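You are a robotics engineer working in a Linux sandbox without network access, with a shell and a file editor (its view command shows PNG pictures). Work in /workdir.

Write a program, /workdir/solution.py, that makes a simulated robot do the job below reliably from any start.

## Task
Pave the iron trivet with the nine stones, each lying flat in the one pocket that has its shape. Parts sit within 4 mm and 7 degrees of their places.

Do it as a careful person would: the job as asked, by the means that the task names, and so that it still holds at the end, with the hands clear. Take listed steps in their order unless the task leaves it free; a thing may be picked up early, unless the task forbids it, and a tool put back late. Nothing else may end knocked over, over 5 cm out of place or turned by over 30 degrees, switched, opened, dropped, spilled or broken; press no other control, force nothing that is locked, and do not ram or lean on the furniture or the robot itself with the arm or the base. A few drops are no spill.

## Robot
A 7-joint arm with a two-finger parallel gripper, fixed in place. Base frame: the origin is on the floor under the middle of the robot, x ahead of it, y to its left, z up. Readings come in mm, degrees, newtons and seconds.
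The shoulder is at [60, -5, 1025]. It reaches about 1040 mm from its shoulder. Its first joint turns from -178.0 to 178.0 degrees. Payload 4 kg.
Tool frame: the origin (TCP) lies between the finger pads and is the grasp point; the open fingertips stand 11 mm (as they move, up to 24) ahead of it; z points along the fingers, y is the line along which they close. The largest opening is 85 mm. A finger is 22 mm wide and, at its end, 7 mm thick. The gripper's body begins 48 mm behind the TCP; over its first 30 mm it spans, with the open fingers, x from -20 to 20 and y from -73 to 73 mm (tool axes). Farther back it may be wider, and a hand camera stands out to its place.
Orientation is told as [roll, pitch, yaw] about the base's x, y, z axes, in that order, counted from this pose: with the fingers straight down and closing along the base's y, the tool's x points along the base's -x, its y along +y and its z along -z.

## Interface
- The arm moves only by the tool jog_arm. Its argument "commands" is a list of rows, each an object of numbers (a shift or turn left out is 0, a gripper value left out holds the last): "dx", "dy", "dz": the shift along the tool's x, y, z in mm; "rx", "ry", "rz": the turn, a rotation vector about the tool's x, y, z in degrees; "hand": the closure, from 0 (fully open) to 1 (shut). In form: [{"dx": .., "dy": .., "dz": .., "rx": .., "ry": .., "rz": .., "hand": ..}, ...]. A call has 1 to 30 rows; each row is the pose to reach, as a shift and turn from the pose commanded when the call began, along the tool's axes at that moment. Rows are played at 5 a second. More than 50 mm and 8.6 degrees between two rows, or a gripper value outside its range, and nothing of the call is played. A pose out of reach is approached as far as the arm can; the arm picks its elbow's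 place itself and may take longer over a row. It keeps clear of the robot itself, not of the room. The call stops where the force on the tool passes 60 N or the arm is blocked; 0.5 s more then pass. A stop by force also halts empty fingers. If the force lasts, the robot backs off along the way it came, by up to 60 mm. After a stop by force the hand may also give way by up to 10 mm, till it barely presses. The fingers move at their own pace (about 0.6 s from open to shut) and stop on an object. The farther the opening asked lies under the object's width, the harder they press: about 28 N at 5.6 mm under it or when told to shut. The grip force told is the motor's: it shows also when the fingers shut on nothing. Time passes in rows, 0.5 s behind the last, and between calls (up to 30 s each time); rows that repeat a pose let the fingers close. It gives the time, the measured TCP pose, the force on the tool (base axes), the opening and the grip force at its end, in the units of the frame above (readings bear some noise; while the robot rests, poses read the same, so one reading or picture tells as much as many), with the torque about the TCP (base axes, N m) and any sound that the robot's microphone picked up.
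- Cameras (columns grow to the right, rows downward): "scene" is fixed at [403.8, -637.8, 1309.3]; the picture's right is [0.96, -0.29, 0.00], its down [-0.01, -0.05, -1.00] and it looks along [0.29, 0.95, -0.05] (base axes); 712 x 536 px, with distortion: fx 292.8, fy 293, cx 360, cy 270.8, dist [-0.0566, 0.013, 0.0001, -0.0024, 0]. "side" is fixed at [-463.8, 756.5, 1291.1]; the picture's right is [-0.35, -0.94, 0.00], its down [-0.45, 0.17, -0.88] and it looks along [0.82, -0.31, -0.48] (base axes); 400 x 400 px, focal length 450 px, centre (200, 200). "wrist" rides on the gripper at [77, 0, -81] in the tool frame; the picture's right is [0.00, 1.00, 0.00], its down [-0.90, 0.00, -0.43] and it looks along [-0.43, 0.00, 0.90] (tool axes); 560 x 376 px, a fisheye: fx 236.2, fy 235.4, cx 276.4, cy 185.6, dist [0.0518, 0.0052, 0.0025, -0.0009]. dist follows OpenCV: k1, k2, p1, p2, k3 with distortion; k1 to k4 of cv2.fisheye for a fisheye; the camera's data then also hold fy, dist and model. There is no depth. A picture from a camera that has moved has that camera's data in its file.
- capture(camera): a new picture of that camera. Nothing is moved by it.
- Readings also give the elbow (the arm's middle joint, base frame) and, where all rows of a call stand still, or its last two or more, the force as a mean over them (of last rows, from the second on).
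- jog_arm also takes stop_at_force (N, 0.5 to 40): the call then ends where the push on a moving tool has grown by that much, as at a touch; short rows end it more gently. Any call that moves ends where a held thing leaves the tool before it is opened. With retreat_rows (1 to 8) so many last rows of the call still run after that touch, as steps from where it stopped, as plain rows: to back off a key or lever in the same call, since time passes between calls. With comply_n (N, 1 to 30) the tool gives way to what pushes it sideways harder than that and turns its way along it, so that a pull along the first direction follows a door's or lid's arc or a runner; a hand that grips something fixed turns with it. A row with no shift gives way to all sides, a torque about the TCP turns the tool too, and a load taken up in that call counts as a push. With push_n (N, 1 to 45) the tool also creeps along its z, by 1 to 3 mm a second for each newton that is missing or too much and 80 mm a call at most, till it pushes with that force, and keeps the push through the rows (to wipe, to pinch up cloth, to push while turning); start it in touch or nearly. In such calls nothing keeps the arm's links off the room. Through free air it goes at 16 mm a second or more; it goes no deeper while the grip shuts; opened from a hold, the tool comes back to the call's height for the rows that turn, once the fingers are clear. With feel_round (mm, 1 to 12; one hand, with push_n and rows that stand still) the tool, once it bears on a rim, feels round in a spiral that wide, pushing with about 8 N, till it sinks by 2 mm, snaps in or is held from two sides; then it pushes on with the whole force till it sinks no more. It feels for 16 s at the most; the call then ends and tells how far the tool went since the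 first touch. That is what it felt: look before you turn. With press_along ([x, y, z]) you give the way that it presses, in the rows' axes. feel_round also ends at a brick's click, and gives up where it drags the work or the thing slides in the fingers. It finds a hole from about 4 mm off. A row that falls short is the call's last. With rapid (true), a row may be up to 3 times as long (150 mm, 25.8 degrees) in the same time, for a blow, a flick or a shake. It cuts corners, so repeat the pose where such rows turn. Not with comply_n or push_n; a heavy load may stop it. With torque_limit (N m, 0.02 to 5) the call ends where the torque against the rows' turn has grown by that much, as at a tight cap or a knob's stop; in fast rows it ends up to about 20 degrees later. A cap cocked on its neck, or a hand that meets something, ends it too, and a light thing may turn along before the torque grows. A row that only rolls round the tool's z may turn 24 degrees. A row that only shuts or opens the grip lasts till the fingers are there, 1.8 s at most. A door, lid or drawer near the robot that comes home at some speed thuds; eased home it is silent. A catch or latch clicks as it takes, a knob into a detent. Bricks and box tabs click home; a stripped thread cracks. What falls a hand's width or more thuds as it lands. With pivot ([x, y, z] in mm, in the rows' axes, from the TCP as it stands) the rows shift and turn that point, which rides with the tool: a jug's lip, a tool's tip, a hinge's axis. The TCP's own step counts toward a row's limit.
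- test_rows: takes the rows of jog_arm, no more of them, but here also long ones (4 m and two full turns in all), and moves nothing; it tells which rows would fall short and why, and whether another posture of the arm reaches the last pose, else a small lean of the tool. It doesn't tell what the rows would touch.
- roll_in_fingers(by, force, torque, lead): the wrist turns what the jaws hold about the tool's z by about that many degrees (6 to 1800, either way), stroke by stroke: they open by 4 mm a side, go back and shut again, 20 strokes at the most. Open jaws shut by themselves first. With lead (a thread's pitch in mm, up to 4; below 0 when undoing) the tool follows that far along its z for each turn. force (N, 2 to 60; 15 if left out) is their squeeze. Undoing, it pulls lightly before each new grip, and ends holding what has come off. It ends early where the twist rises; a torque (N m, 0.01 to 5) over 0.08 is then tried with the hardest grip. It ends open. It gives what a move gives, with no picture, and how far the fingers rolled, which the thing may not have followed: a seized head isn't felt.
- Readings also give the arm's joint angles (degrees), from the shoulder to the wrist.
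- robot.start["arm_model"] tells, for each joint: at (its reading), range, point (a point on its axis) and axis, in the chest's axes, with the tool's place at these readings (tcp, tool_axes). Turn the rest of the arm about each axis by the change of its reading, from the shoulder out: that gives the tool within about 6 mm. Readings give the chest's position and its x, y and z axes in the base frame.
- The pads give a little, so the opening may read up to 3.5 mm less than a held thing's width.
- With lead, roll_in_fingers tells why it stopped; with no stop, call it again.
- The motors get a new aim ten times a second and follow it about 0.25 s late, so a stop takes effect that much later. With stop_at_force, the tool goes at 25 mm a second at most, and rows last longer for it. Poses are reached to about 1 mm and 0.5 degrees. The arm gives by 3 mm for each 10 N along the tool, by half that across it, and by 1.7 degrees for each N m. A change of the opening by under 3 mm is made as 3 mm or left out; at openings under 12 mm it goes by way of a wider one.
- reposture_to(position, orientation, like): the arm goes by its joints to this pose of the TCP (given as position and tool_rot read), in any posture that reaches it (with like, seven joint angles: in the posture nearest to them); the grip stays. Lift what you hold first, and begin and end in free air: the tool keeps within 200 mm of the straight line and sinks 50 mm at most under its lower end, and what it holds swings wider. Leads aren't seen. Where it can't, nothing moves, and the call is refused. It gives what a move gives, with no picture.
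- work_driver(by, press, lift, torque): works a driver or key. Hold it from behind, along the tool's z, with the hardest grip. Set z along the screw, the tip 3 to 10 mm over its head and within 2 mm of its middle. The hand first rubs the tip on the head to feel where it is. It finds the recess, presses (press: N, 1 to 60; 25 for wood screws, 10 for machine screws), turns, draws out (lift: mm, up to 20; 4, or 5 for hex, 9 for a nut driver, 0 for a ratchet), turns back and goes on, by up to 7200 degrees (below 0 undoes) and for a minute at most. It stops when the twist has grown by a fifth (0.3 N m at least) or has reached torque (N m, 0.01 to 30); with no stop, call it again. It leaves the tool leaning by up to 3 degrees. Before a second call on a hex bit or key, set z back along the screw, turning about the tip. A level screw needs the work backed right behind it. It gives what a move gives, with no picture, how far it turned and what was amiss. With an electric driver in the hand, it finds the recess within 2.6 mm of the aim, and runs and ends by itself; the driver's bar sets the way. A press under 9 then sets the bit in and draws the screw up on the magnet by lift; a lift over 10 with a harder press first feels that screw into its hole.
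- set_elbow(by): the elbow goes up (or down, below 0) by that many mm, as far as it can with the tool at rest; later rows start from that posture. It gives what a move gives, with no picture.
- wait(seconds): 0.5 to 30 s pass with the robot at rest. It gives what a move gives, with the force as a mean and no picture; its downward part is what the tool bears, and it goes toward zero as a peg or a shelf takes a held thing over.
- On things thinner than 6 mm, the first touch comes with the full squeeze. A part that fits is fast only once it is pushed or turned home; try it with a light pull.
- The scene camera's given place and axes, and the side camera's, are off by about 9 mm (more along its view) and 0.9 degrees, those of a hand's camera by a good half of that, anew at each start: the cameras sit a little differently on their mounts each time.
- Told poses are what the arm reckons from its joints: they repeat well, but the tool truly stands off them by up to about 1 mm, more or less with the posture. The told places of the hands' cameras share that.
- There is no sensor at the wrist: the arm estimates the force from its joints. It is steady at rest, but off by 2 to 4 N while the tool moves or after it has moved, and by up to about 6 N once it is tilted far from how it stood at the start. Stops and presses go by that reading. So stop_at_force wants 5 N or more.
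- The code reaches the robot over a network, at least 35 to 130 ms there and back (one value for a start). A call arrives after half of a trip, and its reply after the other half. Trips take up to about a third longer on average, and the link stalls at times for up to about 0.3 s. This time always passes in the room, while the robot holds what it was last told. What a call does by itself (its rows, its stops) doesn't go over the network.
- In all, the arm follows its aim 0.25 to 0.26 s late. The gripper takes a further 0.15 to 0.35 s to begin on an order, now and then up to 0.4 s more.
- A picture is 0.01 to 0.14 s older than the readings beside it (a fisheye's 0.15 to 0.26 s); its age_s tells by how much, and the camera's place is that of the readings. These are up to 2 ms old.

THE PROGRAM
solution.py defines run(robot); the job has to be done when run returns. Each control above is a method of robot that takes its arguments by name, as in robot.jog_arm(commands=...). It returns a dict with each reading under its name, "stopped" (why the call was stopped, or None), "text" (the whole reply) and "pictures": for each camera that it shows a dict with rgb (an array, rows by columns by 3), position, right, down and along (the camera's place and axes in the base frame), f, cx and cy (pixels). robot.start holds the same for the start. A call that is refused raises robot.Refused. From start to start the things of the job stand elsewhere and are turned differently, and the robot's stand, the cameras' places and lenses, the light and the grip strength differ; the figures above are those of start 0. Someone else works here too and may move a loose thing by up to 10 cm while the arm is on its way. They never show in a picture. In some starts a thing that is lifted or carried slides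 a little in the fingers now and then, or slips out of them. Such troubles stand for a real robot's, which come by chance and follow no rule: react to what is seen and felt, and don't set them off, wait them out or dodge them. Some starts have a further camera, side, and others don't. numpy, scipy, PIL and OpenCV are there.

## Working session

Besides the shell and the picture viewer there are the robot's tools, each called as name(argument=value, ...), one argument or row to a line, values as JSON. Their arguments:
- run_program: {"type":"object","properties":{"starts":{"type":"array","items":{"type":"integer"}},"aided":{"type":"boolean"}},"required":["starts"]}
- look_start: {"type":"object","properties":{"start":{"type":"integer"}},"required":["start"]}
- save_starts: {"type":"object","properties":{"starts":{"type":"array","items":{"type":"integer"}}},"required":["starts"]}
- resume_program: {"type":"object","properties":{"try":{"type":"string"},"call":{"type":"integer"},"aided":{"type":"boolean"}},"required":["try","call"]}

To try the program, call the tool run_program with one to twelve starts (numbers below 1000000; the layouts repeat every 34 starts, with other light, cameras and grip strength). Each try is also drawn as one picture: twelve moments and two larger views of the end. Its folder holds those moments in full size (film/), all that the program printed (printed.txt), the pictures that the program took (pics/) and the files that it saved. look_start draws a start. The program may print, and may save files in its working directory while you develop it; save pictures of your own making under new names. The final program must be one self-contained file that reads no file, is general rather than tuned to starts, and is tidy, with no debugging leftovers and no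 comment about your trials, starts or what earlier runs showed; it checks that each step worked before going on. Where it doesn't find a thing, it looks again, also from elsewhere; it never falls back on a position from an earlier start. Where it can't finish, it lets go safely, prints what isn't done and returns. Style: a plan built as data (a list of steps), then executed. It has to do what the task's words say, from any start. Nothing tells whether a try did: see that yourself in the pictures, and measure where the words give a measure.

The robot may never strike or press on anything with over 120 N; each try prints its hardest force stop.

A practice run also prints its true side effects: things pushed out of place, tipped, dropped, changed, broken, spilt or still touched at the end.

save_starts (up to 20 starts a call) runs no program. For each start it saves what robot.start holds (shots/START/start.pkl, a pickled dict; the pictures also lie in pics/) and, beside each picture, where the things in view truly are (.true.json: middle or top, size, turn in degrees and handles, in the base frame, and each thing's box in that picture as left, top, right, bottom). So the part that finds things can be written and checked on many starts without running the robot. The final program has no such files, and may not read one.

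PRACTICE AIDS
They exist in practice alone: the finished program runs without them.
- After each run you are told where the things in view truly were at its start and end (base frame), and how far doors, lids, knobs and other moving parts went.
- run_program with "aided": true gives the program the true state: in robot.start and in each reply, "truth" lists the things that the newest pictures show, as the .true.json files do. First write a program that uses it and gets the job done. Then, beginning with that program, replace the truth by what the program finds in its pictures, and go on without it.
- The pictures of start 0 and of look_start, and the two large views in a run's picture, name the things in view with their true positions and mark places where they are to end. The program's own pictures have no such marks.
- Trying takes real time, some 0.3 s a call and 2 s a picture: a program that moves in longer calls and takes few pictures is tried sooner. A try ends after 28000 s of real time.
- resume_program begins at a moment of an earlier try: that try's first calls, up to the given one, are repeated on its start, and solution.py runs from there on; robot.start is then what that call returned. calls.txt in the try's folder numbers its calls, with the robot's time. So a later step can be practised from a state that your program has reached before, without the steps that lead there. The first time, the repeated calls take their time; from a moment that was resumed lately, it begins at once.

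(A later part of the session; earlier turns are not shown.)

View /tmp/v/a.jpg

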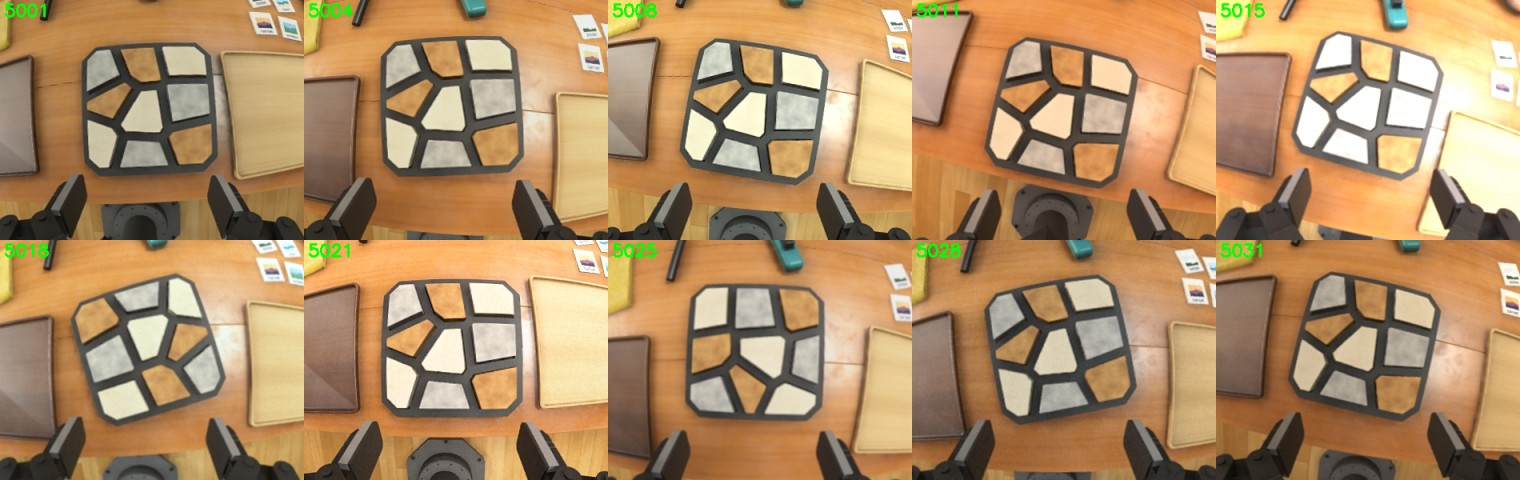

